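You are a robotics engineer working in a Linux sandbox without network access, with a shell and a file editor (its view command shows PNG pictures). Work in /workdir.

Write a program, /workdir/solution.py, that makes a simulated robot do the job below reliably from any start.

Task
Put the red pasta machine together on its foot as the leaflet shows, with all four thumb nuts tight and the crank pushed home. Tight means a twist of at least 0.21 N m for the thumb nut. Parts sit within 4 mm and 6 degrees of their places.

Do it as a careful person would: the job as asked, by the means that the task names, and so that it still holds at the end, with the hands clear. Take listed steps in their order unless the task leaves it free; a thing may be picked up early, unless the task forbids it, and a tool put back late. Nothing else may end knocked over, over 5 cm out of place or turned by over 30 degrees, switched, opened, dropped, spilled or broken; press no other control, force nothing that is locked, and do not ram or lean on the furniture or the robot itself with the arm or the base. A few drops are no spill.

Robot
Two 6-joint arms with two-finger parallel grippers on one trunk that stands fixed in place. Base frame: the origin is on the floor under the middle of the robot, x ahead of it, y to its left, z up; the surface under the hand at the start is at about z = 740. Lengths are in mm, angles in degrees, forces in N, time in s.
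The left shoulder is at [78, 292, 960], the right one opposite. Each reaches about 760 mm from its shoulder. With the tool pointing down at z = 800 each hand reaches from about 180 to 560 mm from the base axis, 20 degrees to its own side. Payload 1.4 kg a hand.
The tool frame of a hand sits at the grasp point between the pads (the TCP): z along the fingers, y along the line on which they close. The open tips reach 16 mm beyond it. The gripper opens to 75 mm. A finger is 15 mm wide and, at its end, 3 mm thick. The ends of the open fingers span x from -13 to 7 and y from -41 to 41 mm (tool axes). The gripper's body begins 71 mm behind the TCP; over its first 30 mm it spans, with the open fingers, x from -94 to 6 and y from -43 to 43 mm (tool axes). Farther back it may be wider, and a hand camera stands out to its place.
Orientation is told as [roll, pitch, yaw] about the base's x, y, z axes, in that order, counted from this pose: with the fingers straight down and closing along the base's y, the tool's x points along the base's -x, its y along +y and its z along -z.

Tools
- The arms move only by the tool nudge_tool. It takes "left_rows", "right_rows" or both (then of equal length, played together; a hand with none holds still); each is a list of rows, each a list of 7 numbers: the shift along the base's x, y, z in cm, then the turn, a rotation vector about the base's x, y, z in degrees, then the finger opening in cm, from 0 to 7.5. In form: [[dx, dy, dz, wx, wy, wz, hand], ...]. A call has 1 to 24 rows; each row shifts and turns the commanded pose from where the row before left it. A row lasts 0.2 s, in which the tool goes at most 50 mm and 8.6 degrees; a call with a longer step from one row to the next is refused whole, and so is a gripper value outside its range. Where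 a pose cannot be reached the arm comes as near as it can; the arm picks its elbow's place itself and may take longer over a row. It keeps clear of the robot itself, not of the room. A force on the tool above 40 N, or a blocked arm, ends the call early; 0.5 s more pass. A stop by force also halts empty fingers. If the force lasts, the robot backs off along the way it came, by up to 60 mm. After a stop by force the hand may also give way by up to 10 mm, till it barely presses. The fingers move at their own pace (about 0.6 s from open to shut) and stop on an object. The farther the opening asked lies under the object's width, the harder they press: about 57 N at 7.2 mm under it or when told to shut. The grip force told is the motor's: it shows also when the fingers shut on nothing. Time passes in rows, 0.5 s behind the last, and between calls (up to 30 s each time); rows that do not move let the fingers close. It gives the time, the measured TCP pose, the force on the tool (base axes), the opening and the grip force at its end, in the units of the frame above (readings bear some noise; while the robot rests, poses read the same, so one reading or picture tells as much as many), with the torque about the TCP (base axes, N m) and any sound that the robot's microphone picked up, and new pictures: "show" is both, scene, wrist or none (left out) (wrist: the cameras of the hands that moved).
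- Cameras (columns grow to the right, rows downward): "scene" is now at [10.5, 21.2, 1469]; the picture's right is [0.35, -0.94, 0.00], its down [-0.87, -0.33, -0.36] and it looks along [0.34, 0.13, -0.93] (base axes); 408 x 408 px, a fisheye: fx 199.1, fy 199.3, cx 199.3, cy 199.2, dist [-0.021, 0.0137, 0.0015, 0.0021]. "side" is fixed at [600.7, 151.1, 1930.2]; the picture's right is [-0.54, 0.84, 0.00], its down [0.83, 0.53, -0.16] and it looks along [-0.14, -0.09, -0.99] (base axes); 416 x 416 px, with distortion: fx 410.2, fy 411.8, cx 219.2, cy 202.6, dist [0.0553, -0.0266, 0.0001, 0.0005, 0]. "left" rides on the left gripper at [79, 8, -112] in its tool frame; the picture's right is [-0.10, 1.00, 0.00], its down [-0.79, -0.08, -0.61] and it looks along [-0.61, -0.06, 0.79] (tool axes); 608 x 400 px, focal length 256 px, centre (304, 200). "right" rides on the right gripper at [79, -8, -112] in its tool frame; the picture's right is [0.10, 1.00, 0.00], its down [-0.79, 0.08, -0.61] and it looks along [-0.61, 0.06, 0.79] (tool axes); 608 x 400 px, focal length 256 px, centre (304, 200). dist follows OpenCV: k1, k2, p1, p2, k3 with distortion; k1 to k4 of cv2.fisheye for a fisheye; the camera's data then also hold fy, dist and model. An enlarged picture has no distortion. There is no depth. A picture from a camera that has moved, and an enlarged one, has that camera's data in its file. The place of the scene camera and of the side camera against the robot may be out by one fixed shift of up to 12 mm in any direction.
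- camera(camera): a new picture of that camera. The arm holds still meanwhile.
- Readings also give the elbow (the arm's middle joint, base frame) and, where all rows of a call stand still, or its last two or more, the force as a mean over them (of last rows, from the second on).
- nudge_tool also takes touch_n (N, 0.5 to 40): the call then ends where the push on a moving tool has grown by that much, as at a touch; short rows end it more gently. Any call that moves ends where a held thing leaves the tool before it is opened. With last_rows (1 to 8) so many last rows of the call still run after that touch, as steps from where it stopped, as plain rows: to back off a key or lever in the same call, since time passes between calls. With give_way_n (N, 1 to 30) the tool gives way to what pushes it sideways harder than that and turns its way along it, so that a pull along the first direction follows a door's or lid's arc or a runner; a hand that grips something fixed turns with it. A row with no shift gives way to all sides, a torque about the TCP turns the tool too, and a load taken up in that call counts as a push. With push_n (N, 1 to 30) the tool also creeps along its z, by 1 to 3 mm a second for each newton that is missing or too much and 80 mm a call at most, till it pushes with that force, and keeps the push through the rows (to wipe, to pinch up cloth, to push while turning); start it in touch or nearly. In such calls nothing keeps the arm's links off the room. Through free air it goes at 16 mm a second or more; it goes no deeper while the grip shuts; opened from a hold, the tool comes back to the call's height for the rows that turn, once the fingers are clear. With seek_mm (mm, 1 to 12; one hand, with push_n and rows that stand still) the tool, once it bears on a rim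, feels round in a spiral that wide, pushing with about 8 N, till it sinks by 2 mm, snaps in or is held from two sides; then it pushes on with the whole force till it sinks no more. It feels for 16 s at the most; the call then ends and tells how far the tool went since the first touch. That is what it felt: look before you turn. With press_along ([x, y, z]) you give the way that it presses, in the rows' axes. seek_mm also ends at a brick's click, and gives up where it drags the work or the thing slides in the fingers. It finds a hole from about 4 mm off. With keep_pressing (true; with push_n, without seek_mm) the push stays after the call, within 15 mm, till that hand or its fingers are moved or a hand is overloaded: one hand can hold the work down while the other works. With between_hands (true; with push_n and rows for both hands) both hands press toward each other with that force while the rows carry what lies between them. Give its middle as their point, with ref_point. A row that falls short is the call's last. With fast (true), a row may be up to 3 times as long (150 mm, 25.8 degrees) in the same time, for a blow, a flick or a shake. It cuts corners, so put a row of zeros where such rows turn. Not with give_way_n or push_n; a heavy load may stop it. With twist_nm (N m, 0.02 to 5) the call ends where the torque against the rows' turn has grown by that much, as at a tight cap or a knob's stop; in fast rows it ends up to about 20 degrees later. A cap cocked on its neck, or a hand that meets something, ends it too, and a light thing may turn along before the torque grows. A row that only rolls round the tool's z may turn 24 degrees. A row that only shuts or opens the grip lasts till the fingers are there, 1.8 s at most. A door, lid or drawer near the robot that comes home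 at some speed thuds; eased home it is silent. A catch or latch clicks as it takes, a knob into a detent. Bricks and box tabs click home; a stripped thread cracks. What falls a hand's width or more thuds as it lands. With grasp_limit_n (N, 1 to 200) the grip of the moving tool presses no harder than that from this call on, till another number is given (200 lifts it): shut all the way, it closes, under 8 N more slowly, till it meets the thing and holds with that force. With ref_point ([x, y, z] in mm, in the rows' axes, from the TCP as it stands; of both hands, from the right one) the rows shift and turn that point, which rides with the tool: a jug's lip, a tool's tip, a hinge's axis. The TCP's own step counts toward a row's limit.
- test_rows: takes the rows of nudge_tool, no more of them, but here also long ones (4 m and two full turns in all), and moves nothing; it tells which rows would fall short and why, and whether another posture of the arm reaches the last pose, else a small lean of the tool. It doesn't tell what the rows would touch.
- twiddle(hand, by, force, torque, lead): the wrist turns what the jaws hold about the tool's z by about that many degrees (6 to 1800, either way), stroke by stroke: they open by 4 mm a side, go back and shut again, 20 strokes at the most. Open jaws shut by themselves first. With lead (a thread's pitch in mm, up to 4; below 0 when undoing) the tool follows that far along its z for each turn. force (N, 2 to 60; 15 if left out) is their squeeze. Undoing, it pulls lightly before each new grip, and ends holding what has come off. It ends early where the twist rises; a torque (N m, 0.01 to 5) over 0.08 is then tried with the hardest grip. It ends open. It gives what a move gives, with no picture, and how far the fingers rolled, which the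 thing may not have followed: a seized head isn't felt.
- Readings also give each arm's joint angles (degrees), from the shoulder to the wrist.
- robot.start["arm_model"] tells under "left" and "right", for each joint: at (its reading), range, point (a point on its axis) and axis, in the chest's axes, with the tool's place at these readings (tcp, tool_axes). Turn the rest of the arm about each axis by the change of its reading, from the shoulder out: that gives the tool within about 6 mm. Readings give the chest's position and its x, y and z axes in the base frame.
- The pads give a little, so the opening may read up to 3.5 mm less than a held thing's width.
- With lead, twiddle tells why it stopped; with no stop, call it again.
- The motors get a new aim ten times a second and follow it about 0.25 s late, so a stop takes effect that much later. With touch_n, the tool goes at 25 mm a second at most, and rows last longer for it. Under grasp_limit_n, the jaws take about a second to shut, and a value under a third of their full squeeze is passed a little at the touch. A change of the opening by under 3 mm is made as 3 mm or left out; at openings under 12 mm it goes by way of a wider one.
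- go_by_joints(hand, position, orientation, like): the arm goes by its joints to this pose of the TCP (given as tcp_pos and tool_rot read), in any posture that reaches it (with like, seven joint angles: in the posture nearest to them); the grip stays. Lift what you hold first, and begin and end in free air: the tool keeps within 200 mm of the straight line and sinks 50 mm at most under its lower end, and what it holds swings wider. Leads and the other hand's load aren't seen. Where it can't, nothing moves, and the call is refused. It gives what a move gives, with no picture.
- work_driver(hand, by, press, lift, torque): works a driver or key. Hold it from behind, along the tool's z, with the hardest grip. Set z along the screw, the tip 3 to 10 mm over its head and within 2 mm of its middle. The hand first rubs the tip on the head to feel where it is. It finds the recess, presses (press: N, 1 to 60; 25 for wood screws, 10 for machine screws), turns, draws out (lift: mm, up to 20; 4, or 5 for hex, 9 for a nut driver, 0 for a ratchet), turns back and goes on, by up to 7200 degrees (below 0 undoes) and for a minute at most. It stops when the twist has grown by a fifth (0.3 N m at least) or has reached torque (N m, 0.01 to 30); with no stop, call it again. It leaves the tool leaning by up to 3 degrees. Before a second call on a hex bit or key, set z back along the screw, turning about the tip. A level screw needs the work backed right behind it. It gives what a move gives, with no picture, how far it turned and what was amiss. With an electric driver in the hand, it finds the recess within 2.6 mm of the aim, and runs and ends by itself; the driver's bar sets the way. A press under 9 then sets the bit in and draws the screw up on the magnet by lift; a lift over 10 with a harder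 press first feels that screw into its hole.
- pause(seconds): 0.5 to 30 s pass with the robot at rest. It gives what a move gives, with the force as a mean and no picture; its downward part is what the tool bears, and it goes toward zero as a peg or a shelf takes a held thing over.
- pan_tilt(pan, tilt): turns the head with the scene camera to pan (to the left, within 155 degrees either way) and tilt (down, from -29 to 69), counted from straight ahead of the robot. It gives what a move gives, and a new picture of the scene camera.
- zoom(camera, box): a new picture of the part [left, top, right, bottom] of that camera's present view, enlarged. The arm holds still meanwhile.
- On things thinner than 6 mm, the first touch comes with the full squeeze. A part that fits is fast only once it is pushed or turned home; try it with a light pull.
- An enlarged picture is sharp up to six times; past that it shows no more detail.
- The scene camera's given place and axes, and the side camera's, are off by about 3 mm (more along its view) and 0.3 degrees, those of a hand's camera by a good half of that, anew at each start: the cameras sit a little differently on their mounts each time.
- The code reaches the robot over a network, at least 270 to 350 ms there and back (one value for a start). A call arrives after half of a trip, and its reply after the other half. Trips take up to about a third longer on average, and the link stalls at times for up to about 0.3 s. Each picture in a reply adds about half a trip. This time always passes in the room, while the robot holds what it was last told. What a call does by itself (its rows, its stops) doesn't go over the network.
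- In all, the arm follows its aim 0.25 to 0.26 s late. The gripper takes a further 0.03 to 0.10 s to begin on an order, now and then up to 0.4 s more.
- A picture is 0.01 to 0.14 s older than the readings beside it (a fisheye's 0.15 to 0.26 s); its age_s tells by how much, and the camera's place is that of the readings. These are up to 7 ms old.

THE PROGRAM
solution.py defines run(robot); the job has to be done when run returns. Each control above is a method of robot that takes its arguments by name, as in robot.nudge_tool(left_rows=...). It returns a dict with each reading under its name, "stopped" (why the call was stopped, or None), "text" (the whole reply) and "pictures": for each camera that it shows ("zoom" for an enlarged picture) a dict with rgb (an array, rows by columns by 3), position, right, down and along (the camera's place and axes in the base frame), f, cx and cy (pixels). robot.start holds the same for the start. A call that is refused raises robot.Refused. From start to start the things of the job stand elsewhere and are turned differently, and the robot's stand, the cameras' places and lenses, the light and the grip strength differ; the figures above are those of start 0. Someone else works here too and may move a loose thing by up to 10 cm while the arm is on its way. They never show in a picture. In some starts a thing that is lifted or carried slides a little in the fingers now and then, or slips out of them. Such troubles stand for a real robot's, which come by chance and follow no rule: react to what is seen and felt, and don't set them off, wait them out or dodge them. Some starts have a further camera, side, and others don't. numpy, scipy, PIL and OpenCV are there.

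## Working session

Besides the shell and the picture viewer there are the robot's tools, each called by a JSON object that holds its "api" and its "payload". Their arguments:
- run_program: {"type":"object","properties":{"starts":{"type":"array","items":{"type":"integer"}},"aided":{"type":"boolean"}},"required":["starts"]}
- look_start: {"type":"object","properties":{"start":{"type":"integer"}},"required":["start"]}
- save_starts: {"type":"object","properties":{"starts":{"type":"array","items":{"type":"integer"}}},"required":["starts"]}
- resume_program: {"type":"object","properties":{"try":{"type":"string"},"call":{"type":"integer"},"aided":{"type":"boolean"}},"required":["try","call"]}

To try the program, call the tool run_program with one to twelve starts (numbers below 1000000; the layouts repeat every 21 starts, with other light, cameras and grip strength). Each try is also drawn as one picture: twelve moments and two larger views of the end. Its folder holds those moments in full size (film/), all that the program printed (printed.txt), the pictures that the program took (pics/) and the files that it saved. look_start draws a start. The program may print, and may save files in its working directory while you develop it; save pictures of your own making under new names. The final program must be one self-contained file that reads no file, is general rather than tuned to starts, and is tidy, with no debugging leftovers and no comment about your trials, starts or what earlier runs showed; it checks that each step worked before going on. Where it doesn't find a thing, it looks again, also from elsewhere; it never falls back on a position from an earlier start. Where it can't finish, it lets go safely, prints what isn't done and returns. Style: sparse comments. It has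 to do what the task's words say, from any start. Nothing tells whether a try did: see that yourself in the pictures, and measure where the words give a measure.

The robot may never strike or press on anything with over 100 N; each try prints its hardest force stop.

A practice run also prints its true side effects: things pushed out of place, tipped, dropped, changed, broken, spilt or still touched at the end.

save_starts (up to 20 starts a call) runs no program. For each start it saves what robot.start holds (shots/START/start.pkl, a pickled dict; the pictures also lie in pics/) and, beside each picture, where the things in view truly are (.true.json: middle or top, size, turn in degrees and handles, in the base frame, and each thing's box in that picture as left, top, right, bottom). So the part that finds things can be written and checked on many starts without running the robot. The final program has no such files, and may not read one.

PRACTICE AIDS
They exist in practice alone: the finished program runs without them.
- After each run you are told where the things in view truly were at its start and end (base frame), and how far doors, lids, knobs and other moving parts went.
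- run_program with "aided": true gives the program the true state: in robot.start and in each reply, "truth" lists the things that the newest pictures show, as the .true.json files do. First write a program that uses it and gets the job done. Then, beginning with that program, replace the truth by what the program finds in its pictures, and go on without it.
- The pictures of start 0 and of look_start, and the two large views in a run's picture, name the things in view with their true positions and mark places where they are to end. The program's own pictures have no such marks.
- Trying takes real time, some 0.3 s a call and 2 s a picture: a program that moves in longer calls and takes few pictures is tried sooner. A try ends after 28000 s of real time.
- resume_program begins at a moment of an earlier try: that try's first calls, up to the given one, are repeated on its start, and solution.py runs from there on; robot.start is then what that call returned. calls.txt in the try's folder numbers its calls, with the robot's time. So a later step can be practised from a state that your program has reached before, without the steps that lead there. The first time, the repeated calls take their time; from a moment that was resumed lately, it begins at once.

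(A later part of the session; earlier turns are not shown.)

```bash
cd /workdir && cat src/e_view.py src/f_bench.py
```

```text
# ---------------------------------------------------------------- pictures

# Per material: log(R/G), log(B/G) and log brightness against the table's, each with its spread.
COLOURS = {GREEN: (0.01, 0.05, -0.01, 0.06, -0.15, 0.3), RED: (1.05, 0.25, -0.03, 0.1, -0.9, 0.45),
           BRASS: (0.3, 0.12, -0.65, 0.18, -0.3, 0.35), BLUE: (-0.25, 0.15, 0.55, 0.15, -0.6, 0.4),
           BLACK: (0.15, 0.06, 0.09, 0.06, -1.1, 0.3), WOOD: (0.4, 0.07, -0.2, 0.1, -0.15, 0.4),
           PALE: (0.15, 0.05, 0.07, 0.05, 0.3, 0.35)}


def to_pixels(picture, points):
    """Where points of the base frame lie in a picture as the robot gives it."""
    local = apply(inv(picture_place(picture)), points)
    off = norm(local[..., :2], axis=-1, keepdims=True) + 1e-9
    tangent = off / local[..., 2:]
    if picture.get('model') == 'fisheye':
        theta = np.arctan2(off, local[..., 2:])
        tangent = theta * np.polyval(np.r_[picture['dist'][::-1], 1], theta ** 2)
    return (picture['cx'], picture['cy']) + picture['f'] * tangent * local[..., :2] / off


def stitched(whole, tiles, f=1000):
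    """One picture from enlarged parts of another, each brought to its exposure."""
    corners = np.array([(np.array(c) - (t['cx'], t['cy'])) / t['f'] for t in tiles for c in (0, t['rgb'].shape[1::-1])])
    low = corners.min(0)
    size = tuple(((corners.max(0) - low) * f).astype(int))
    total = np.zeros((*size[::-1], 4), np.float32)
    for tile in tiles:
        view = View(tile, picture_place(whole))
        grid = np.mgrid[8:view.size[0]:12, 8:view.size[1]:12].reshape(2, -1).T
        at = to_pixels(whole, view.eye + 500 * view.rays(grid)).astype(int).clip(0, np.array(whole['rgb'].shape[1::-1]) - 1)
        gain = np.median((whole['rgb'][at[:, 1], at[:, 0]] + 1.0) / (view.rgb[grid[:, 1], grid[:, 0]] + 1.0), 0)
        weight = np.outer(*[np.minimum(np.arange(n), np.arange(n)[::-1]).clip(0, 20) ** 2 for n in view.size[::-1]])
        k = f / view.f
        total += cv2.warpAffine(np.float32(np.dstack([view.rgb * gain * weight[..., None], weight])),
                                np.c_[np.eye(2) * k, -view.centre * k - low * f - 0.5], size)
    rgb = (total[..., :3] / (total[..., 3:] + 1e-6)).clip(0, 255).astype(np.uint8)
    return {'rgb': rgb, 'f': f, 'cx': -low[0] * f, 'cy': -low[1] * f}


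def depth_along(bodies, origin, rays):
    """How far each ray runs till it meets one of the bodies."""
    depth = np.full(len(rays), np.inf)
    for shape, place in bodies:
        to = apply(place, shape.middle) - origin
        near = np.flatnonzero(to @ to - (rays @ to).clip(0) ** 2 < shape.radius ** 2)
        if len(near):
            depth[near] = np.minimum(depth[near], shape.cast(apply(inv(place), origin), rays[near] @ place[:3, :3])[0])
    return depth


class Fit:
    def __init__(self, motion, centre, information, quality, count):
        self.motion, self.centre, self.information, self.quality, self.count = motion, centre, information, quality, count
        self.twist = twist_at(motion, centre)


class View:
    """A picture without distortion and the place it was taken from."""

    def __init__(self, picture, place):
        self.place, self.f, self.rgb = place, picture['f'], picture['rgb']
        self.centre, self.size = np.array([picture['cx'], picture['cy']]) - 0.5, np.array(self.rgb.shape[1::-1])
        self.tone = cv2.GaussianBlur(np.sqrt(self.rgb.astype(np.float32) / 255), (0, 0), 0.7)
        self.like = self.hidden = None

    @property
    def eye(self):
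        return self.place[:3, 3]

    def pixels(self, points):
        local = (points - self.eye) @ self.place[:3, :3]
        return self.f * local[..., :2] / local[..., 2:].clip(5) + self.centre

    def rays(self, pixels):
        return unit(np.insert((np.asarray(pixels) - self.centre) / self.f, 2, 1, -1)) @ self.place[:3, :3].T

    def ground(self, pixels, z=TABLE_Z):
        rays = self.rays(pixels)
        return self.eye + rays * (z - self.eye[2]) / np.minimum(rays[..., 2:], -0.02)

    def inside(self, pixels, margin=3):
        return ((pixels > margin) & (pixels < self.size - 1 - margin)).all(-1)

    def scale(self, point):
        return self.f / max((point - self.eye) @ self.place[:3, 2], 20)

    def edges(self, bodies, screens=()):
        """The points on the bodies' edges that can be seen: place, pixel, normal in the picture and length in pixels."""
        found = []
        for shape, place in bodies:
            to = apply(inv(place), self.eye) - shape.at
            a, b = np.sum(to * shape.n1, 1) > 0, np.sum(to * shape.n2, 1) > 0
            i = np.where(shape.crease, a | b, a != b)
            found.append(np.c_[apply(place, shape.at[i]), (shape.tangent * shape.length[:, None])[i] @ place[:3, :3].T])
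        points, spans = np.hsplit(np.vstack(found), 2)
        pixels = self.pixels(points)
        along = self.pixels(points + spans) - pixels
        i = np.flatnonzero(self.inside(pixels) & (norm(along, axis=1) > 0.1))
        to = points[i] - self.eye
        i = i[depth_along([*bodies, *screens], self.eye, unit(to)) > norm(to, axis=1) - 0.6]
        return points[i], pixels[i], unit(along[i])[:, ::-1] * (1, -1), norm(along[i], axis=1)

    def steps_near(self, pixels, normals, reach):
        """The three strongest steps in colour across each edge point: how far off, and how sure."""
        across, tangents = np.arange(-reach - 1, reach + 2)[:, None], normals[:, None, ::-1] * (-1, 1)
        colour = 0
        for k in (-1.5, 0, 1.5):
            at = (pixels[:, None] + normals[:, None] * across + k * tangents).astype(np.float32)
            colour = colour + cv2.remap(self.tone, at, None, cv2.INTER_LINEAR, borderMode=cv2.BORDER_REPLICATE) / 3
        g = norm(colour[:, 2:] - colour[:, :-2], axis=2)
        tops = np.where((g[:, 1:-1] > g[:, 2:]) & (g[:, 1:-1] >= g[:, :-2]), g[:, 1:-1], 0)
        j = np.argsort(-tops, 1)[:, :3]
        a, b, c, top = (np.take_along_axis(m, j + k, 1) for m, k in ((g, 0), (g, 1), (g, 2), (tops, 0)))
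        return j + 1 - reach + np.clip(0.5 * (a - c) / (a - 2 * b + c - 1e-9), -0.5, 0.5), top ** 2 / (top ** 2 + 0.03 ** 2)

    def fit(self, bodies, covariance, screens=(), start=np.eye(4), reaches=(12, 7, 4, 4)):
        """The rigid motion that lays the bodies' edges on the picture's; covariance holds about the first one's middle."""
        centre = apply(bodies[0][1], bodies[0][0].middle)
        prior, motion = np.linalg.inv(covariance), start
        for reach in reaches:
            points, pixels, normals, lengths = self.edges([(s, motion @ p) for s, p in bodies], screens)
            if len(points) < 6:
                return Fit(motion, centre, np.zeros((6, 6)), 0.0, 0)
            off, sure = self.steps_near(pixels, normals, reach)
            local, pivot = apply(inv(self.place), points), apply(motion, centre)
            slope = np.c_[normals, -np.sum(normals * local[:, :2], 1) / local[:, 2]] * self.f / local[:, 2:]
            slope = slope @ self.place[:3, :3].T
            slope = np.c_[slope, np.radians(np.cross(points - pivot, slope))]
            so_far, step = np.r_[pivot - centre, rotvec(motion)], np.zeros(6)
            share = np.minimum(lengths / 8, 1)
            for sigma in np.geomspace(reach / 2, max(0.8, reach / 6), 6):
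                weights = sure * np.exp(-0.5 * ((off - (slope @ step)[:, None]) / sigma) ** 2)
                weights /= weights.sum(1, keepdims=True) + 0.1
                information = slope.T @ (slope * (weights.sum(1) * share)[:, None]) / sigma ** 2
                pull = slope.T @ (np.sum(weights * off, 1) * share) / sigma ** 2
                step = np.linalg.solve(information + prior, pull - prior @ so_far)
            motion = nudged(motion, step, pivot)
        return Fit(motion, centre, information, np.average(weights.sum(1), weights=lengths), lengths.sum())

    def classify(self):
        """Works out, per material, how well each pixel shows it: from -1 to 1."""
        blank = self.rgb.max(2) == 0
        self.hidden = blank.astype(np.uint8)
        if self.like:
            return self
        logs = np.log(cv2.GaussianBlur(self.rgb.astype(np.float32), (0, 0), 0.8) + 4)
        features = [logs[..., 0] - logs[..., 1], logs[..., 2] - logs[..., 1], logs[..., 1]]
        red, blue, light = few = np.array([f[::5, ::5].ravel() for f in features])
        green = few[:, (red < 0.02) & (2 * red + blue < -0.15) & (blue < 0.1) & (light > 3.6)]
        table = np.median(green, 1) if green.shape[1] > 200 else np.float32((-0.12, -0.13, 4.5))
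        odds = {}
        for material, numbers in COLOURS.items():
            off = sum(((f - (t + m)) / s) ** 2 for f, t, m, s in zip(features, table, numbers[::2], numbers[1::2]))
            odds[material] = (1 + off / 8) ** -5 / float(np.prod(numbers[1::2]))
        half = sum(odds.values()) / 2
        self.like = {material: np.where(blank, 0, p / half - 1) for material, p in odds.items()}
        return self

    def paint(self, canvas, body, value=None, k=1.0, shift=0.0):
        """Draws a body in its materials' numbers, or in one value."""
        shape, place = body
        eye = apply(inv(place), self.eye)
        for piece in sorted(shape.pieces, key=lambda p: -norm((p.low + p.high) / 2 - eye)):
            outline = np.int32((self.pixels(apply(place, piece.corners)) * k + shift).clip(-3e4, 3e4) * 16)
            cv2.fillConvexPoly(canvas, cv2.convexHull(outline), piece.material if value is None else value, cv2.LINE_8, 4)

    def hide(self, bodies):
        """What these bodies cover tells nothing about anything else."""
        canvas = np.zeros_like(self.hidden)
        for body in bodies:
            self.paint(canvas, body, 1)
        self.hidden |= cv2.dilate(canvas, np.ones((3, 3), np.uint8))

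    def match(self, shape, places, reach):
        """Slides the shape's colours over the picture by up to reach mm, from each of the places.

        Gives per place the area that agrees (mm2), its share of the part in view, that part's share and the shift."""
        middle = apply(places[0], shape.middle)
        scale, at = self.scale(middle), self.pixels(middle)
        k = min(1.0, 70 / (shape.radius * scale))
        spans = [np.abs(self.pixels(apply(p, shape.corners)) - at).max() for p in places[::len(places) // 6 + 1]]
        half, slide = min(int(max(spans) * k * 1.15) + 3, 250), int(reach * scale * k)
        warp, size = np.c_[np.eye(2) * k, half + slide - at * k], (2 * (half + slide) + 1,) * 2
        seen = 1 - cv2.warpAffine(self.hidden, warp, size, flags=cv2.INTER_NEAREST, borderValue=1)
        window = np.dstack([cv2.warpAffine(self.like[m], warp, size) * seen - 0.08 * (1 - seen) for m in shape.materials])
        results = []
        for place in places:
            canvas = np.full((6 * half + 3,) * 2, ANY, np.uint8)
            self.paint(canvas, (shape, place), None, 3 * k, 3 * (half - at * k) + 1)
            canvas = canvas[1::3, 1::3]
            template = np.float32(canvas[..., None] == shape.materials)
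            _, best, _, (x, y) = cv2.minMaxLoc(cv2.matchTemplate(np.float32(window), template, cv2.TM_CCORR))
            shown, whole = np.sum(seen[y:y + 2 * half + 1, x:x + 2 * half + 1][canvas != ANY]) + 1, template.sum() + 1
            results.append((best / (k * scale) ** 2, (best + 0.08 * (whole - shown)) / shown, shown / whole,
                            (np.array([x, y]) - slide) / k))
        return results

    def locate(self, shape, place, reach, depths, yaws):
        """Where the shape's colours fit best, up to reach mm across the view from a place."""
        centre = apply(place, shape.middle)
        ray = unit(centre - self.eye)
        places = [nudged(place, np.r_[ray * far, UP * yaw], centre) for far in depths for yaw in yaws]
        (*_, shift), best = max(zip(self.match(shape, places, reach), places), key=lambda r: r[0][0] * (1 + r[0][1]))
        return shifted(best, (self.rays(self.pixels(centre) + shift) - ray) * norm(centre - self.eye))


# ---------------------------------------------------------------- what stands on the table

FRAMES = ('dial frame', 'crank frame')
PARTS = {'dial frame': 1, 'crank frame': 1, 'chute': 1, 'scraper': 2, 'bearing': 4, 'roller': 2, 'yoke': 2, 'nut': 4,
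         'hopper': 1, 'crank': 1}
MAIN_MATERIAL = {'dial frame': RED, 'crank frame': RED, 'yoke': RED, 'bearing': BRASS, 'scraper': BLUE, 'crank': WOOD,
                 'chute': PALE, 'hopper': PALE, 'roller': PALE, 'nut': BLACK}
# After how many degrees about the upright a part looks the same again.
PERIOD = {'scraper': 180, 'bearing': 180, 'roller': 180, 'yoke': 180, 'hopper': 180, 'nut': 30}
# The ways a part can lie, the usual one first.
FRAME_RESTS = [EYE, rx(90), rx(-70), rx(180), ry(90)]
RESTS = {'dial frame': FRAME_RESTS, 'crank frame': FRAME_RESTS, 'chute': [EYE, ry(90), ry(206)],
         'scraper': [EYE, ry(90), ry(180)], 'bearing': [EYE, rx(90), ry(90), rx(180)], 'roller': [EYE],
         'yoke': [EYE, rx(90), rx(168)], 'nut': [EYE, rx(180), rx(90)], 'hopper': [EYE, rx(180), ry(70)],
         'crank': [ry(-90), ry(90)]}


def nearest_rest(thing):
    return max(RESTS[thing.kind], key=lambda rest: rest[2] @ thing.place[2, :3])


def levelled(thing):
    """The turn of a part that lies flat about as this one does."""
    rest = nearest_rest(thing)
    return rz(yaw_of(thing.place[:3, :3] @ rest.T)) @ rest


class Sighting:
    def __init__(self, view, kind, place, fit):
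        area, agreement, self.shown, _ = view.match(SHAPES[kind], [place], 0)[0]
        self.kind, self.place, self.fit, self.quality, self.agreement = kind, place, fit, fit.quality, agreement
        self.score, self.outline = area * fit.quality, fit.count * (fit.quality - 0.55) / view.scale(fit.centre)
        self.good = agreement > 0.2 and fit.quality > 0.52 and agreement + fit.quality > 0.95 and self.shown > 0.12


class Bench:
    """The table, the walls beside it and the things on it."""

    def __init__(self):
        self.things, self.fixtures, self.walls, self.table = [], {}, [], None

    @property
    def foot(self):
        return self.fixtures['foot']

    def bodies(self, but=()):
        return [t.body() for t in [*self.fixtures.values(), *self.things] if t not in but]

    def missing(self):
        kinds = [t.kind for t in self.things]
        short = [kind for kind, count in PARTS.items() if kinds.count(kind) < count]
        return list(dict.fromkeys([*FRAMES, *short])) if set(short) & set(FRAMES) else short

    def on_table(self, points, margin=0.0):
        place, half = self.table
        return (np.abs(apply(inv(place), points)[..., :2]) < half - margin).all(-1)

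    def floor(self, points):
        """The height of what a thing would rest on, under each point."""
        if 'rack' not in self.fixtures:
            return np.full(points.shape[:-1], TABLE_Z)
        board = SHAPES['rack'].pieces[0].high
        return TABLE_Z + board[2] * (np.abs(apply(inv(self.fixtures['rack'].place), points)) < board)[..., :2].all(-1)

    def rested(self, shape, turn, at, rock=False):
        """The pose of a shape that rests with its middle above a point; with rock, it tips along its length."""
        places = []
        for tip in np.arange(-14, 15, 1.0) if rock else [0]:
            tipped = rot(unit(np.cross(UP, turn[:, 1])) * tip) @ turn
            place = pose(tipped, np.r_[at[:2], 0] - tipped @ shape.middle)
            points = apply(place, shape.at if rock else shape.corners)
            lift = np.max((self.floor(points) if rock else TABLE_Z) - points[:, 2])
            places.append((lift, shifted(place, lift * UP)))
        return min(places, key=lambda p: p[0])[1]

    def near_rack(self, shape, place):
        return self.floor(apply(place, shape.at[::4])).max() > TABLE_Z

    def slid(self, view, shape, place, shift):
        """The place moved over the table so that it shifts by so many pixels."""
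        middle = apply(place, shape.middle)
        return shifted(place, view.ground(view.pixels(middle) + shift, middle[2]) - middle)

    def sight(self, view, kind, place, screens, sway=0.0):
        """Settles a guess at a part on the picture's edges and rates it; sway is the camera's doubt in height."""
        shape = SHAPES[kind]
        middle = apply(place, shape.middle)
        raised = shifted(place, view.ground(view.pixels(middle), middle[2] + 8) - middle)
        loose = kind in ('scraper', 'roller') and self.near_rack(shape, raised)
        place = raised if loose else place
        first, tilt = int(np.clip(4 * view.scale(place[:3, 3]), 6, 14)), 0.3 + sway / 2
        for _ in range(1 + loose):
            if loose:
                level = rot(np.cross(UP, place[:3, 1]) * np.degrees(place[2, 1])) @ place[:3, :3]
                pixel = view.pixels(apply(place, shape.middle))
                for _ in range(2):
                    place = self.rested(shape, level, view.ground(pixel, apply(place, shape.middle)[2]), True)
            doubt = spread(rz(yaw_of(place)), 6, 6, 0.3 + sway * (1 + loose), tilt + 3 * loose,
                           tilt + 10 * loose * (kind == 'scraper'), 8)
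            fit = view.fit([(shape, place)], doubt, screens, reaches=(first, first * 2 // 3, 4))
            place = fit.motion @ place
        return Sighting(view, kind, place, fit)

    def settle(self, view, kind, place, screens, doubt):
        """The same for a part whose place is known within some mm in any direction."""
        first = int(np.clip(1.5 * doubt * view.scale(place[:3, 3]), 6, 16))
        tilt = 0.4 * doubt + 4 * (kind == 'scraper')
        covariance = spread(rz(yaw_of(place)), doubt, doubt, doubt, 0.4 * doubt, tilt, doubt)
        fit = view.fit([(SHAPES[kind], place)], covariance, screens, reaches=(first, first * 2 // 3, 5, 4))
        return Sighting(view, kind, fit.motion @ place, fit)

    def search(self, view, kind, turns, pixel, reach, screens, sway=0.0, tries=3):
        """The best sightings of a part in one of these turns, near a pixel."""
        shape = SHAPES[kind]
        height = apply(self.rested(shape, turns[0], UP), shape.middle)[2]
        places = [self.rested(shape, turn, view.ground(pixel, height)) for turn in turns]
        ranked = sorted(zip(view.match(shape, places, reach), places), key=lambda r: -r[0][0])
        chosen = []
        for (area, agreement, _, shift), place in ranked:
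            if len(chosen) < tries and area > 0.6 * ranked[0][0][0] and agreement > 0.15 and all(
                    norm(offset(place, other)[3:]) > 20 for other, _ in chosen):
                chosen.append((place, self.slid(view, shape, place, shift)))
        return [self.sight(view, kind, place, screens, sway) for _, place in chosen]

    def turns(self, kind, rest):
        step = min(30.0, 420 / SHAPES[kind].radius)
        period = PERIOD.get(kind, 360) if rest[2, 2] ** 2 > 0.99 else 360
        return [rz(yaw) @ rest for yaw in np.linspace(0, period, int(period / step), endpoint=False)]

    def prepare(self, view, screens):
        """Sets a picture up for finding parts: only the table counts, and not what is known on it."""
        view.classify()
        y, x = np.mgrid[:view.size[1]:4, :view.size[0]:4]
        within = self.on_table(view.ground(np.dstack([x, y]), TABLE_Z + 4), 2)
        within = cv2.resize(np.uint8(within), tuple(view.size), interpolation=cv2.INTER_NEAREST)
        view.hidden |= (within == 0) & (view.like[RED] < 0) & (view.like[BLUE] < 0)
        view.hide([body for body in screens if body[0] is not SHAPES['rack']])
        if 'rack' in self.fixtures:
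            board = np.zeros_like(view.hidden)
            view.paint(board, self.fixtures['rack'].body(), 1)
            view.like[WOOD][cv2.dilate(board, np.ones((5, 5), np.uint8)) > 0] = 0

    def discover(self, view, screens=(), sway=0.0, fallen=False):
        """Adds the missing parts that a picture shows; with fallen, also those that lie in another way."""
        screens = list(screens)
        self.prepare(view, self.bodies() + screens)
        found = []
        for material in dict.fromkeys(MAIN_MATERIAL.values()):
            spent = np.zeros_like(view.hidden)
            for _ in range(14):
                kinds = [k for k in self.missing() if MAIN_MATERIAL[k] == material]
                mask = np.uint8((view.like[material] > 0.2) & (view.hidden + spent == 0))
                count, labels, stats, centres = cv2.connectedComponentsWithStats(
                    cv2.morphologyEx(mask, cv2.MORPH_OPEN, np.ones((3, 3), np.uint8)))
                if count < 2 or not kinds:
                    break
                blob = 1 + np.argmax(stats[1:, cv2.CC_STAT_AREA])
                if stats[blob, cv2.CC_STAT_AREA] < 40 * view.scale(view.ground(centres[blob])) ** 2:
                    break
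                sightings = [s for kind in kinds for rest in RESTS[kind][:None if fallen else 1]
                             for s in self.search(view, kind, self.turns(kind, rest), centres[blob],
                                                  0.7 * SHAPES[kind].radius + 5, self.bodies() + screens, sway)]
                if globals().get('DEBUG'): print(material, view.ground(centres[blob]), stats[blob, 4], [(s.kind, round(s.agreement, 2), round(s.quality, 2), round(s.shown, 2), round(s.score)) for s in sightings])  # DEBUG
                sightings = [s for s in sightings if s.good and self.room_for(s)]
                if sightings:
                    best = max(sightings, key=lambda s: s.score)
                    found.append(Thing(best.kind, best.place))
                    found[-1].sighting = best
                    self.things.append(found[-1])
                    view.hide([found[-1].body()])
                    view.hidden |= cv2.dilate(view.hidden, np.ones((7, 7), np.uint8)) & (labels == blob)
                else:
                    spent[labels == blob] = 1
        if any(t.kind in FRAMES for t in found):
            self.tell_frames_apart(view, [t for t in found if t.kind in FRAMES], screens)
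        return found

    def room_for(self, sighting):
        points = apply(sighting.place, SHAPES[sighting.kind].at[::3])
        others = [body for body in self.bodies() if body[0] is not SHAPES['rack']]
        return self.on_table(points.mean(0)) and all(np.mean(s.distance(apply(inv(p), points)) < -2) < 0.2 for s, p in others)

    def find_fixture(self, view, kind, near, reach, yaws):
        shape = SHAPES[kind]
        for _ in range(2):
            places = [self.rested(shape, rz(yaw), near) for yaw in yaws]
            (_, agreement, _, shift), place = max(zip(view.match(shape, places, reach), places), key=lambda r: r[0][0])
            place, reach = self.slid(view, shape, place, shift), 30
            near = apply(place, shape.middle)
        free = 10 if kind == 'foot' else 0.5
        fit = view.fit([(shape, place)], spread(EYE, 10, 10, free, 0.3, 0.3, 4), self.bodies(), reaches=(14, 9, 6, 4, 4))
        if agreement > 0.2 and fit.quality > 0.35:
            self.fixtures[kind] = Thing(kind, fit.motion @ place)
            self.fixtures[kind].sighting = (agreement, fit.quality)

    def find_table(self, view):
        green = cv2.morphologyEx(np.uint8(view.like[GREEN] > 0.6), cv2.MORPH_OPEN, np.ones((9, 9), np.uint8))
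        _, labels, stats, _ = cv2.connectedComponentsWithStats(green)
        y, x = np.nonzero(labels == 1 + np.argmax(stats[1:, cv2.CC_STAT_AREA]))
        points = view.ground(np.c_[x, y][::7])
        centre, _, yaw = cv2.minAreaRect(np.float32(points[:, :2]))
        place = pose(rz((yaw + 45) % 90 - 45), (*centre, TABLE_Z))
        half = np.abs(apply(inv(place), points))[:, :2].max(0)
        self.table = place, half
        self.walls = [(place[:3, i], place[:3, i] @ place[:3, 3] + half[i]) for i in (0, 1)]

    def survey(self, view):
        """Reads the first picture of the whole table. The foot's known height sets the camera right."""
        self.find_table(view.classify())
        self.prepare(view, [])
        self.find_fixture(view, 'foot', self.table[0][:3, 3], 300, np.arange(-30, 31, 3))
        if 'foot' not in self.fixtures:
            raise Trouble('the foot is not in sight')
        level = pose(rz(yaw_of(self.foot.place)), (*self.foot.place[:2, 3], TABLE_Z + FOOT_HEIGHT))
        view.place, self.foot.place = level @ inv(self.foot.place) @ view.place, level
        self.find_table(view)
        for kind, yaws in (('leaflet', np.arange(-20, 21, 2)), ('rack', np.arange(-45, 46, 3))):
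            view.hide(self.bodies())
            self.find_fixture(view, kind, self.table[0][:3, 3] + (200 * (kind == 'leaflet'), 0, 0), 450, yaws)
        self.discover(view)

    def tell_frames_apart(self, view, frames, screens):
        """The two side frames differ only in their boss, which may face away; the evidence adds up over pictures."""
        self.prepare(view, [*self.bodies(frames), *screens])
        for frame in frames:
            others, rating = [*self.bodies([frame]), *screens], lambda s: s.score + 6 * s.outline
            dial, hub = (max((self.settle(view, kind, frame.place @ pose(rz(a)), others, 2) for a in (0, 180)), key=rating)
                         for kind in FRAMES)
            log('     frames', [(round(s.score), round(s.outline), round(yaw_of(s.place))) for s in (dial, hub)])  # DEBUG
            if dial.good or hub.good:
                frame.like_dial += (rating(dial) - rating(hub)) * view.scale(frame.middle())
                frame.place = max(dial, hub, key=rating).place
        both = sorted((t for t in self.things if t.kind in FRAMES), key=lambda t: -t.like_dial)
        if len(both) == 2 and not any(t.fitted for t in both):
            for frame, kind in zip(both, FRAMES):
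                frame.become(kind, frame.place)
        elif len(both) == 2:
            fitted, loose = sorted(both, key=lambda t: not t.fitted)
            loose.become(FRAMES[1 - FRAMES.index(fitted.kind)], loose.place)
```

```bash
cd /workdir && cat src/g_plan.py
```

```text
# ---------------------------------------------------------------- grasps

PINCH = np.array([-1.0, 0.0, 9.0])
LENS, GAZE = np.array([79.0, 0.0, -112.0]), np.array([-0.61, 0.0, 0.79])
HANDLE = np.array([0.0, -30.0, -58.4])
X, Y, Z = EYE


def finger_balls():
    """Balls that fill a finger: centre, radius and the margin to keep."""
    balls = []
    for z in (14.5, 11.5, 8, 4, -1, -7, -14, -23, -34, -46, -58):
        far, inner, outer = (np.interp(-z, -FINGER[:, 0], FINGER[:, i]) for i in (1, 2, 3))
        r = (outer - inner) / 2
        count = int((FINGER_EDGE - far - 2 * r) / (1.6 * r + 2)) + 2
        balls += [(x, inner + r, z, r, 0.04 * (14.5 - z)) for x in np.linspace(far + r, FINGER_EDGE - r, count)]
    return np.array(balls)


FINGER_BALLS = finger_balls()
# Link, centre and radius with the margin to keep.
ARM_BALLS = np.array([(6, x, y, -77, 17) for x in np.linspace(-83, -5, 5) for y in np.linspace(-34, 34, 5)]
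                     + [(6, -44, 0, z, 36) for z in (-105, -130, -155)] + [(6, -84, 0, -95, 20), (6, 85, 0, -120, 24)]
                     + [(6, x, 0, -122, 13) for x in (0, 18, 36, 54)]
                     + [(4, 0, 0, 0, 46), (3, 70, 0, -74, 50), (3, 60, 0, -30, 48), (3, 0, 0, 0, 50), (2, 0, 0, 0, 55)]
                     + [(2, x, 0, 60, 48) for x in (40, 90, 140, 190)] + [(1, 0, 0, z, 52) for z in (80, 140, 200)], float)


def carried(places, points):
    """Points as each of an array of poses carries them."""
    return np.einsum('nij,kj->nki', places[:, :3, :3], points, optimize=True) + places[:, None, :3, 3]


def finger_centres(tools, widths):
    sides = [carried(tools, FINGER_BALLS[:, :3] * (1, s, 1)) + (s * widths / 2 * tools[:, :3, 1].T).T[:, None] for s in BOTH]
    return np.concatenate(sides, 1)


def sites(kind):
    """Where a part can be pinched: point, closing axis, width, cost, and whether that serves only to fetch it."""
    def signed(*values):
        return sorted({s * v for v in values for s in BOTH})

    def askew(points, axis, thickness):
        return [(p, rz(a) @ axis, thickness / np.cos(np.radians(a)) + 24 * np.tan(np.radians(abs(a))), abs(a) / 4, True)
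                for p in points for a in signed(22, 42)]

    def around(point, axis, width, cost, step=15, rough=False):
        return [(point, rot(axis * a) @ X, width, cost, rough) for a in range(0, 180, step)]

    if kind in FRAMES:
        return ([((x, 0, z), Y, 22, abs(x) / 12 + (z > 50), abs(x) > 35) for x in signed(0, 16, 30, 47) for z in (54, 47)]
                + [((x, 0, 31), Y, 22, 4, True) for x in signed(47)] + askew([(x, 0, 53) for x in signed(44)], Y, 22)
                + [((0, 19, 30), X, 32 if kind == 'dial frame' else 22, 5, True), ((0, -2, 31), Z, 62, 5, False)])
    if kind == 'chute':
        return ([((0, y, z), X, 52, abs(y) / 12 + z - 9, abs(y) > 45) for y in signed(0, 20, 40, 58) for z in (8, 9.5, 11)]
                + askew([(0, y, 11) for y in signed(62)], X, 46))
    if kind == 'scraper':
        return ([((0, y, z), X, 4, abs(y) / 20 + z / 3 - 3, abs(y) > 50) for y in signed(0, 20, 40, 66) for z in (10, 12)]
                + askew([(0, y, 11) for y in signed(68)], X, 4)
                + [((x, y, 7.5), Z, 15, 5, False) for x in signed(3) for y in signed(0, 40)])
    if kind == 'bearing':
        return ([((x, 0, z), Y, 14, 1.5 * (x == 0) + z / 4 - 5, False) for x in signed(0, 6.5) for z in (21, 24)]
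                + [((0, 0, z), X, 23, 2, False) for z in (12, 22)] + [((0, 0, 6), Y, 14, 2, False), ((0, 0, 15), Z, 30, 4, True)])
    if kind == 'roller':
        return [s for y in signed(0, 14, 35, 62) for s in around((0, y, 0), Y, 25, abs(y) / 7, 12, abs(y) > 20)]
    if kind == 'yoke':
        return ([((x, 0, 24.5), Y, 22, abs(x) / 12, abs(x) > 35) for x in signed(0, 16, 30, 47)]
                + askew([(x, 0, 23) for x in signed(44)], Y, 22) + [((x, 0, 26.4), Z, 11, 5, False) for x in signed(14)])
    if kind == 'nut':
        return (around((0, 0, 12), Z, 27.5, 0) + [((0, 0, 8.5), Z, 17, 3, True)]
                + [((0, 0, 12), rz(a) @ ry(22) @ X, 30.5, 7, True) for a in range(0, 360, 20)])
    if kind == 'hopper':
        return ([((0, y, z), Y, 3.2, 1, False) for y in signed(69.4) for z in (23, 27)]
                + [((0, y, 32), X, 56.6, 1 + abs(y) / 20, False) for y in signed(0, 25, 50)]
                + [((s * 24.3, y, 27), ry(s * 19.8) @ X, 2.5, 3 + abs(y) / 25, False) for s in BOTH for y in signed(0, 40)])
    return (around((0, -9, 0), Y, 20, 2, 15, True) + around(HANDLE, Y, 19.2, 1, 10) + around(HANDLE - 16 * Y, Y, 19.2, 2, 10)
            + [((0, -7.5, z), Y, 4.7, 2, True) for z in (-20, -32)])


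class Grasps:
    """Tool poses in a part's frame that pinch it without touching it elsewhere."""

    def __init__(self, kind):
        rows = []
        for point, axis, width, cost, rough in sites(kind):
            first = unit(np.cross(axis, Z if abs(axis[2]) < 0.999 else Y))
            backs = (0,) if kind == 'chute' else (0, 3)
            for along, y, back in itertools.product([rot(axis * a) @ first for a in range(0, 360, 9)], (axis, -axis), backs):
                turn = np.c_[np.cross(y, along), y, along]
                rows.append((pose(turn, point - turn @ PINCH - back * along), width, cost + back / 2, rough))
        tools, widths, costs, rough = map(np.array, zip(*rows))
        free = (SHAPES[kind].distance(finger_centres(tools, widths + 4)) > np.tile(FINGER_BALLS[:, 3], 2) + 0.3).all(1)
        near = ARM_BALLS[ARM_BALLS[:, 0] == 6]
        free &= (SHAPES[kind].distance(carried(tools, near[:, 1:4])) > near[:, 4]).all(1)
        if kind == 'scraper':
            ends = carried(np.linalg.inv(tools), np.array([(0, -83, 7), (0, 83, 7)])) - LENS
            costs = costs + 4 * ~((unit(ends) @ GAZE > 0.82) & (ends[..., 0] > -70)).any(1)
        self.tools, self.widths, self.costs, self.rough = tools[free], widths[free], costs[free], rough[free]


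def way_out(tools):
    """The steepest way up that keeps the fingers in their planes."""
    y = tools[..., :3, 1]
    return unit(UP - y * y[..., 2:] - 0.05 * tools[..., :3, 2])


def raised(tools, by):
    tools = tools.copy()
    tools[..., :3, 3] += by
    return tools


# ---------------------------------------------------------------- planning

ROOMY, HOVER, OTHER_ARM = 10.0, 45.0, 265.0
PARK = np.array([-8.0, -25, 108, 75, 90, 0])
ALOFT = np.array([-6.0, -25, 100, 25, 90, 0])


class Target:
    """A pose to bring a part to, from so far along a direction; the hand may have to shift on from there."""

    def __init__(self, place, cost=0.0, entry=30.0, way=UP, seat=None, turned=False, onward=None):
        self.place, self.cost, self.entry, self.way = place, cost, entry, way
        self.seat, self.final, self.turned, self.onward = seat, seat is not None, turned, onward

    def adopt(self, place, axis):
        """Takes over how a part is turned about an axis round which it looks the same."""
        turn = pose(rot(axis * (rotvec(inv(self.place) @ place) @ axis)))
        self.place, self.seat = self.place @ turn, self.seat @ turn


class Move:
    def __init__(self, arm, grip, width, gap, target, cost, rough):
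        self.arm, self.grip, self.width, self.gap, self.target = arm, grip, width, gap, target
        self.cost, self.rough = cost, rough


def stroke_costs(wrist, reached):
    """The cost of a short stroke from each of the evenly turned poses along the last axis, going clockwise."""
    free, steps = reached, 0
    for k in range(1, 11):
        free = free & np.roll(reached & (np.abs(wrist - np.roll(wrist, -1, -1)) < 60), k, -1)
        steps = steps + free
    return np.where(steps >= 3, 0.6 * (10 - steps), np.inf)


class Planner:
    def __init__(self, bench, arms):
        self.bench, self.arms, self.known = bench, arms, {}

    def grasps(self, kind):
            self.known[kind] = Grasps(kind)
        return self.known[kind]

    def clearance(self, centres, radii, but=(), cap=ROOMY, table=True):
        """The least gap, up to cap, between each row of balls and the room."""
        points, radii = centres.reshape(-1, 3), np.broadcast_to(radii, centres.shape[:2]).ravel()
        above = points[:, 2] - TABLE_Z - radii
        gaps = np.minimum(cap, above + np.minimum(3, 3 * above + 2)) if table else np.full(len(points), float(cap))
        for normal, level in self.bench.walls:
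            gaps = np.minimum(gaps, level - 5 - points @ normal - radii)
        x, y, z = points.T.copy()
        for shape, place in self.bench.bodies(but) + [(TRUNK, np.eye(4))]:
            corners = apply(place, shape.corners)
            low, high, reach = corners.min(0), corners.max(0), radii + cap
            i = np.flatnonzero((z - reach < high[2]) & (y - reach < high[1]) & (y + reach > low[1]))
            i = i[(x[i] - reach[i] < high[0]) & (x[i] + reach[i] > low[0])]
            local = apply(inv(place), points[i])
            for piece in shape.pieces if len(i) else []:
                j = np.flatnonzero(np.maximum(piece.low - local, local - piece.high).max(1) < reach[i])
                gaps[i[j]] = np.minimum(gaps[i[j]], piece.distance(local[j]) - radii[i[j]])
        return gaps.reshape(centres.shape[:2]).min(1)

    def arm_clearance(self, arm, q, widths, but=(), cap=ROOMY, load=None):
        """The same for an arm in each of the postures q, its fingers at each of the widths, with a load in its hand."""
        links = arm.links(q)
        centres = [carried(links[k], ARM_BALLS[ARM_BALLS[:, 0] == k, 1:4]) for k in (6, 4, 3, 2, 1)]
        centres += [finger_centres(links[6], w + np.zeros(len(q))) for w in widths]
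        radii = np.r_[ARM_BALLS[:, 4], np.tile(FINGER_BALLS[:, 3] + FINGER_BALLS[:, 4], 2 * len(widths))]
        if load is not None:
            centres, radii = centres + [carried(links[6], load)], np.r_[radii, np.full(len(load), 2.0)]
        centres = np.concatenate(centres, 1)
        return np.minimum(self.clearance(centres, radii, but, cap), (centres[..., 1] * arm.side - radii).min(1) + OTHER_ARM)

    def route(self, arm, goal, opening):
        """The corners of a way through joint space that keeps clear of the room."""
        held = [arm.held] if arm.held else []
        load = apply(arm.in_hand, arm.held.shape.at[::len(arm.held.shape.at) // 90]) if held else None
        widths, nodes = {arm.width, max(opening, arm.width)}, [arm.q, goal]
        for q in nodes[:2]:
            tool = arm.tool(q)
            back = unit((arm.tool(PARK)[:3, 3] - tool[:3, 3]) * (1, 1, 0))
            options = [arm.joints(shifted(tool, up * UP + pull * back)) for up, pull in ((45, 0), (100, 15), (160, 70))]
            options += [q - (0, a, 0, 0, 0, 0) for a in (7, 18)] + [np.r_[q[0], PARK[1:k], q[k:]] for k in (4, 6)]
            nodes += [option for option in options if slack(option) > 2]
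        nodes = np.array(nodes + [PARK])
        ends = arm.tool(nodes[:2])[:, :3, 3]
        rooms = self.arm_clearance(arm, nodes[:2], widths, held, 28, load)
        costs = norm((nodes[:, None] - nodes) * (8, 8, 7, 6, 5, 5), axis=2) / 40 + 3
        checked = set()
        while True:
            before, way = dijkstra(costs, indices=1, return_predecessors=True)[1], [0]
            while way[-1] != 1:
                way.append(before[way[-1]])
            fresh = {tuple(sorted(edge)) for edge in zip(way, way[1:])} - checked
            if not fresh:
                return nodes[way[1:]]
            for a, b in fresh:
                path = np.array(arm.sweep(nodes[a], nodes[b], 14))
                away = norm(arm.tool(path)[:, None, :3, 3] - ends, axis=2)
                lack = (rooms - 2 + 0.25 * away).min(1).clip(None, 28) - self.arm_clearance(arm, path, widths, held, 28, load)
                costs[a, b] = costs[b, a] = costs[a, b] + 3 * lack.max().clip(0)
            checked |= fresh

    def strain(self, arm, tools, away, elbow=30, least=2.5):
        """Postures for tool poses, and how awkward they are there and a way off; inf out of reach."""
        q, off = arm.joints(tools), arm.joints(raised(tools, away))
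        spare = np.minimum(slack(q), slack(off) + 1)
        with np.errstate(invalid='ignore'):
            cost = ((14 - spare).clip(0) / 3 + (50 - q[..., 2]).clip(0) / 10 + (np.abs(q[..., 4] - 90) / 50) ** 4
                    + (np.degrees(np.arccos(-tools[..., 2, 2].clip(-1, 1))) / 36) ** 2)
            return q, np.where((spare > least) & (np.abs(q[..., 4] - 90) < 76) & (q[..., 2] > elbow), cost, np.inf)

    def picks(self, arm, thing, place, among):
        """The cost of each of these grasps on a part at a place, and how far the fingers may stand off it."""
        grasps = self.grasps(thing.kind)
        tools, widths = place @ grasps.tools[among], grasps.widths[among]
        q, cost = self.strain(arm, tools, HOVER * way_out(tools))
        gaps, i = np.zeros(len(among)), np.flatnonzero(np.isfinite(cost))
        if len(i):
            room = self.arm_clearance(arm, q[i], [widths[i], widths[i] + 6], [thing], 6)
            cost[i] += np.where(room > 0.5, 5 / room.clip(0.5), np.inf)
            i = i[room > 0.5]
            gaps[i] = 3
        if len(i):
            tips = finger_centres(tools[i], np.minimum(widths[i] + 18, 75))
            wide = self.clearance(tips, np.tile(FINGER_BALLS[:, 3], 2), [thing], 3, False) > 2.5
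            gaps[i[wide]], cost[i[~wide]] = 9, cost[i[~wide]] + 2
        return cost + grasps.costs[among], gaps

    def drops(self, arm, thing, grips, widths, costs, targets, limit=np.inf, leeway=0.0, enough=1):
        """The cost of each pair of a grip and a target; room for the hand is checked till enough cheap ones are found."""
        places, away = np.array([t.place for t in targets]), np.array([t.way * t.entry for t in targets])
        tools = places[None] @ grips[:, None]
        q, cost = self.strain(arm, tools, away, 46 - 8 * leeway, 5.5 - 1.5 * leeway)
        postures = [q]
        if targets[0].final:
            cost = cost + (6 * (tools[..., 2, :3] @ GAZE + 0.5).clip(0)) ** 2
        if targets[0].turned:
            cost = cost + stroke_costs(q[..., 5], np.isfinite(cost))
        if targets[0].onward is not None:
            q, more = self.strain(arm, raised(tools, np.array([t.onward for t in targets])), HOVER * UP, 35, 4 - leeway)
            postures, cost = postures + [q], cost + more / 4
        cost = (cost + costs[:, None] + [t.cost for t in targets]).ravel()
        order, total = np.argsort(cost)[:8000], np.full(len(cost), np.inf)
        for start in range(0, len(order), 200):
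            i = order[start:start + 200]
            i = i[cost[i] + 0.8 < min(limit, np.sort(total)[:enough][-1])]
            if not len(i):
                break
            width = widths[i // len(targets)]
            room = leeway + np.min([self.arm_clearance(arm, q.reshape(-1, 6)[i], [width, width + 5], [thing], 6) for q in postures], 0)
            total[i] = cost[i] + np.where(room > 0.3, 5 / room.clip(0.3), np.inf)
        return np.where(total < limit, total, np.inf).reshape(len(grips), -1)

    def best_target(self, arm, targets, leeway=2.0):
        """The best of the targets for the part in a hand, if it can reach any."""
        costs = self.drops(arm, arm.held, inv(arm.in_hand)[None], np.array([arm.width + 2]), np.zeros(1), targets, leeway=leeway)
        return targets[np.argmin(costs)] if np.isfinite(costs).any() else None

    def pickable(self, thing, arms=None):
        """Per arm, the grasps that it can take on a part where it lies: indices, costs and finger gaps."""
        grasps, options = self.grasps(thing.kind), {}
        among = np.flatnonzero((thing.place @ grasps.tools)[:, 2, 2] < -0.1)
        for arm in arms or self.arms:
            cost, gaps = self.picks(arm, thing, thing.place, among)
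            cost += thing.shunned(arm, grasps.tools[among])
            i = np.argsort(cost)[:np.isfinite(cost).sum()]
            if len(i):
                options[arm] = among[i], cost[i], gaps[i]
        return options

    def best_move(self, thing, options, targets, most=2000):
        grasps, best = self.grasps(thing.kind), None
        for arm, (among, costs, gaps) in options.items():
            i = np.flatnonzero(~(grasps.rough[among] & targets[0].final))[:most]
            if len(i):
                total = self.drops(arm, thing, grasps.tools[among[i]], grasps.widths[among[i]], costs[i], targets,
                                   best.cost if best else np.inf)
                g, t = np.unravel_index(np.argmin(total), total.shape)
                if np.isfinite(total[g, t]):
                    k = among[i[g]]
                    best = Move(arm, grasps.tools[k], grasps.widths[k], gaps[i[g]], targets[t], total[g, t], grasps.rough[k])
        return best

    def spots(self, thing, rests, count=140):
        """Free places on the table's near part to set a part down at."""
        shape, yaws = thing.shape, range(0, 360, 30)
        turned = np.array([self.bench.rested(shape, rz(a) @ r, np.zeros(3)) for r in rests for a in yaws])
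        grid = np.mgrid[280:500:25, -500:501:25, :1].reshape(3, -1).T
        places = np.concatenate([raised(turned, at) for at in grid[self.bench.on_table(grid, 35)]])
        points = carried(places, shape.at[::len(shape.at) // 40])
        room = np.where(self.bench.on_table(points, 15).all(1), self.clearance(points, 0, [thing], 45, False), 0)
        room[(self.bench.floor(points) > TABLE_Z).any(1)] = 0
        places, room = places[room > 14], room[room > 14]
        chosen = np.argsort(-room - 35 * RANDOM.random(len(room)))
        return [Target(places[i], 60 / room[i]) for i in chosen[:count * 4]]

    def finishing_costs(self, thing, goals, spots):
        """What it would cost to take a part from each spot to its goal, going by reach alone at the spot."""
        grasps, places = self.grasps(thing.kind), np.array([s.place for s in spots])
        best = np.full(len(spots), np.inf)
        for arm in self.arms:
            among = np.flatnonzero(~grasps.rough)
            costs = self.drops(arm, thing, grasps.tools[among], grasps.widths[among], grasps.costs[among], goals, 30, 0, 1000).min(1)
            i = np.argsort(costs)[:min(np.isfinite(costs).sum(), 150)]
            if len(i):
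                tools = places[:, None] @ grasps.tools[among[i]]
                low = carried(tools.reshape(-1, 4, 4), LOWEST)[..., 2].min(1).reshape(tools.shape[:2]) < TABLE_Z + 0.7
                best = np.minimum(best, (self.strain(arm, tools, HOVER * UP)[1] + costs[i] + np.where(low, np.inf, 0)).min(1))
        return best

    def waystations(self, thing, goals):
        """Spots to set a part down at, each with what it would still cost from there."""
        nearest = nearest_rest(thing)
        spots = self.spots(thing, [RESTS[thing.kind][0]] + [nearest] * (nearest is not RESTS[thing.kind][0]))
        left = self.finishing_costs(thing, goals, spots) if spots else np.array([])
        good = np.array([s.place for s, cost in zip(spots, left) if np.isfinite(cost)])
        for spot, cost in zip(spots, left):
            if np.isinf(cost):
                apart = (3 - np.einsum('nij,ij->n', good[:, :3, :3], spot.place[:3, :3])
                         + norm(good[:, :3, 3] - spot.place[:3, 3], axis=1) / 150).min() if len(good) else 0
                cost = 25 + 3 * apart
            spot.cost += cost
        return spots

    def stroke(self, nut):
        """The arm and the tool poses of the longest stroke that turns a nut clockwise on its stud."""
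        best = (0, None, None)
        for arm, tilt in itertools.product(self.arms, range(-54, 55, 9)):
            turns = [rz(a) @ ry(tilt) @ DOWN for a in range(0, -720, -6)]
            tools = np.array([pose(turn, apply(nut.place, (0, 0, 12)) - turn @ PINCH) for turn in turns])
            q, cost = self.strain(arm, tools, -10 * UP, 40, 8)
            free = np.isfinite(cost)
            if free.any():
                free[free] = self.arm_clearance(arm, q[free], [28, 48], [nut], 6) > 0.5
            first = 0
            for i in np.flatnonzero(free):
                first = first if i and free[i - 1] and np.abs(q[i] - q[i - 1]).max() < 25 else i
                start = max(first, i - 32)
                worth = (i - start) / (1 + cost[start:i + 1].mean() / 12)
                best = max(best, (worth, arm, tools[start:i + 1]), key=lambda b: b[0])
        if not best[0]:
            raise Trouble('the nut cannot be turned')
        return best[1:]

    def pushing_grip(self, crank, seat):
        """The arm and the grip on the crank's hub with which it is best pushed in."""
        grasps, push, best = self.grasps('crank'), np.r_[seat[:3, 1], 0, 0, 0], (np.inf, None, None)
        among = np.flatnonzero(norm(carried(grasps.tools, PINCH[None])[:, 0, ::2], axis=1) < 4)
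        for arm in self.arms:
            costs = self.picks(arm, crank, seat, among)[0] / 3 + crank.shunned(arm, grasps.tools[among])
            for i in np.flatnonzero(np.isfinite(costs)):
                q = arm.joints(seat @ grasps.tools[among[i]])
                cost = costs[i] + 100 * np.abs(torques(arm.side, q, seat[:3, 3], push)[3:]).max() + (16 - slack(q)).clip(0)
                best = min(best, (cost, arm, grasps.tools[among[i]]), key=lambda b: b[0])
        if best[1] is None:
            raise Trouble('the crank cannot be pushed')
        return best[1:]

    def plan(self, thing, goals):
        """The next move for a part: to its goal or, where that is out of reach or awkward, to a better place."""
        options = self.pickable(thing)
        direct = self.best_move(thing, options, goals)
        if not options or direct and direct.cost < 13 + 6 * (thing.moves + (thing.kind == 'crank')):
            return direct
        spots = self.waystations(thing, goals)
        detour = self.best_move(thing, options, spots, 120) if spots else None
        return detour if not direct or detour and detour.cost < direct.cost + 3 - 6 * thing.moves else direct


RANDOM = np.random.default_rng(1)
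# The corners of the hand that can be lowest.
LOWEST = np.array([(6, 0, 16), (-6, 0, 16), (-25, 0, -5), (-65, 0, -38), (-100, 0, -62), (110, 0, -105)], float)


# ---------------------------------------------------------------- the leaflet's steps

# Per part: how far from its seat it meets narrow places, with how much it feels along x and y at each,
# and how closely it has to be aimed at the first.
GATES = {'dial frame': ({105: (1, 1)}, (1.2, 1.2, 1, 2, 2, 1.5)), 'crank frame': ({105: (1, 1)}, (1.2, 1.2, 1, 2, 2, 1.5)),
         'chute': ({62: (0.4, 1), 4: (1, 0.4)}, (2, 1.0, 1, 2.5, 3, 1.2)),
         'scraper': ({22: (1, 0.4), 12: (0.5, 1)}, (1.1, 1.2, 1, 0.7, 4, 0.5)),
         'bearing': ({10: (1, 1)}, (1.0, 1.0, 1, 2.5, 2.5, 1.5)),
         'roller': ({18: (1, 0.6), 6.4: (0.4, 1)}, (1.3, 1.0, 1, 1.5, 8, 0.8)),
         'yoke': ({43: (1, 1)}, (1.2, 1.2, 1, 2, 2, 1.5)), 'nut': ({11: (1, 1)}, (0.8, 0.8, 1, 2.5, 2.5, 20)),
         'hopper': ({9: (1, 1)}, (1.3, 1.3, 1, 1.5, 3, 0.9)), 'crank': ({21.4: (1, 1)}, (1.2, 1, 1.2, 2, 10, 2))}


ROUND = {'nut': Z, 'roller': Y, 'crank': Y}


def lead_ins(kind):
    """Ways into a close fit, told at its gate: the pose to land in, then stages of pose, sideways wrench and rows.

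    Held askew, the part dips a corner in, and is pushed along till the walls line it up."""
    def dipped(turn, corner, at):
        return pose(turn, at - turn @ corner)

    ways = []
    for a, b in itertools.product(BOTH, BOTH) if kind == 'bearing' else ():
        first = dipped(ry(4.5 * a) @ rx(-6.5 * b), (11.5 * a, 7 * b, 0), (9.9 * a, 5.4 * b, -1.3))
        push = np.array([2.4 * a, 2.4 * b, 0, 0, 0, 0])
        ways.append((first, [(shifted(first, (2 * a, 2 * b, -2.5)), push, 9), (pose(EYE, -5 * UP), push / 2, 5)]))
    for a in BOTH if kind == 'scraper' else ():
        first, push = dipped(ry(22 * a), (2 * a, 0, 0), (0, 0, -0.5)), np.array([2.0 * a, 0, 0, 0, 0, 0])
        ways.append((first, [(shifted(first, (1.5 * a, 0, -3)), push, 7), (pose(EYE, (0.5 * a, 0, -5)), push / 2, 8)]))
    return ways


def goals_for(kind, seat):
    """The poses in which a part sits right, or from which it drops or swings into its seat."""
    entry = max(GATES[kind][0]) + 14
    if kind == 'crank':
        turned = {a: seat @ pose(ry(a)) for a in range(-110, 111, 10)}
        return [Target(place, abs(a) / 14, entry, -seat[:3, 1], place,
                       onward=apply(turned[np.clip(a, -30, 30)], HANDLE) - apply(place, HANDLE)) for a, place in turned.items()]
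    turns = [rz(a) for a in range(0, 360, 15 if kind == 'nut' else PERIOD.get(kind, 360))]
    if kind == 'roller':
        turns = [turn @ ry(a) for turn in turns for a in range(-60, 61, 12)]
    drops = {'chute': (0, 2, 4, 6), 'roller': (0, 6, 12)}.get(kind, (0,))
    return [Target(seat @ pose(turn, drop * UP), drop / 3, entry - drop, UP, seat @ pose(turn), kind == 'nut')
            for turn in turns for drop in drops]


STEPS = [[('dial frame', (0, STUD_Y, 0), 0), ('crank frame', (0, -STUD_Y, 0), 180)],
         [('chute', (0, 0, 0), 0)],
         [('scraper', (a * ROLLER_X, 0, 40), 0) for a in (1, -1)],
         [('bearing', (a * ROLLER_X, b * STUD_Y, 52), 0) for a in (1, -1) for b in BOTH],
         [('roller', (a * ROLLER_X, 0, 68.1), 0) for a in (1, -1)],
         [('yoke', (0, b * STUD_Y, FRAME_TOP), 0) for b in BOTH],
         [('nut', (a * STUD_X, b * STUD_Y, YOKE_TOP), 0) for a in (1, -1) for b in BOTH],
         [('hopper', (0, 0, YOKE_TOP), 0)],
         [('crank', (0, -110, 30), 0)]]
```

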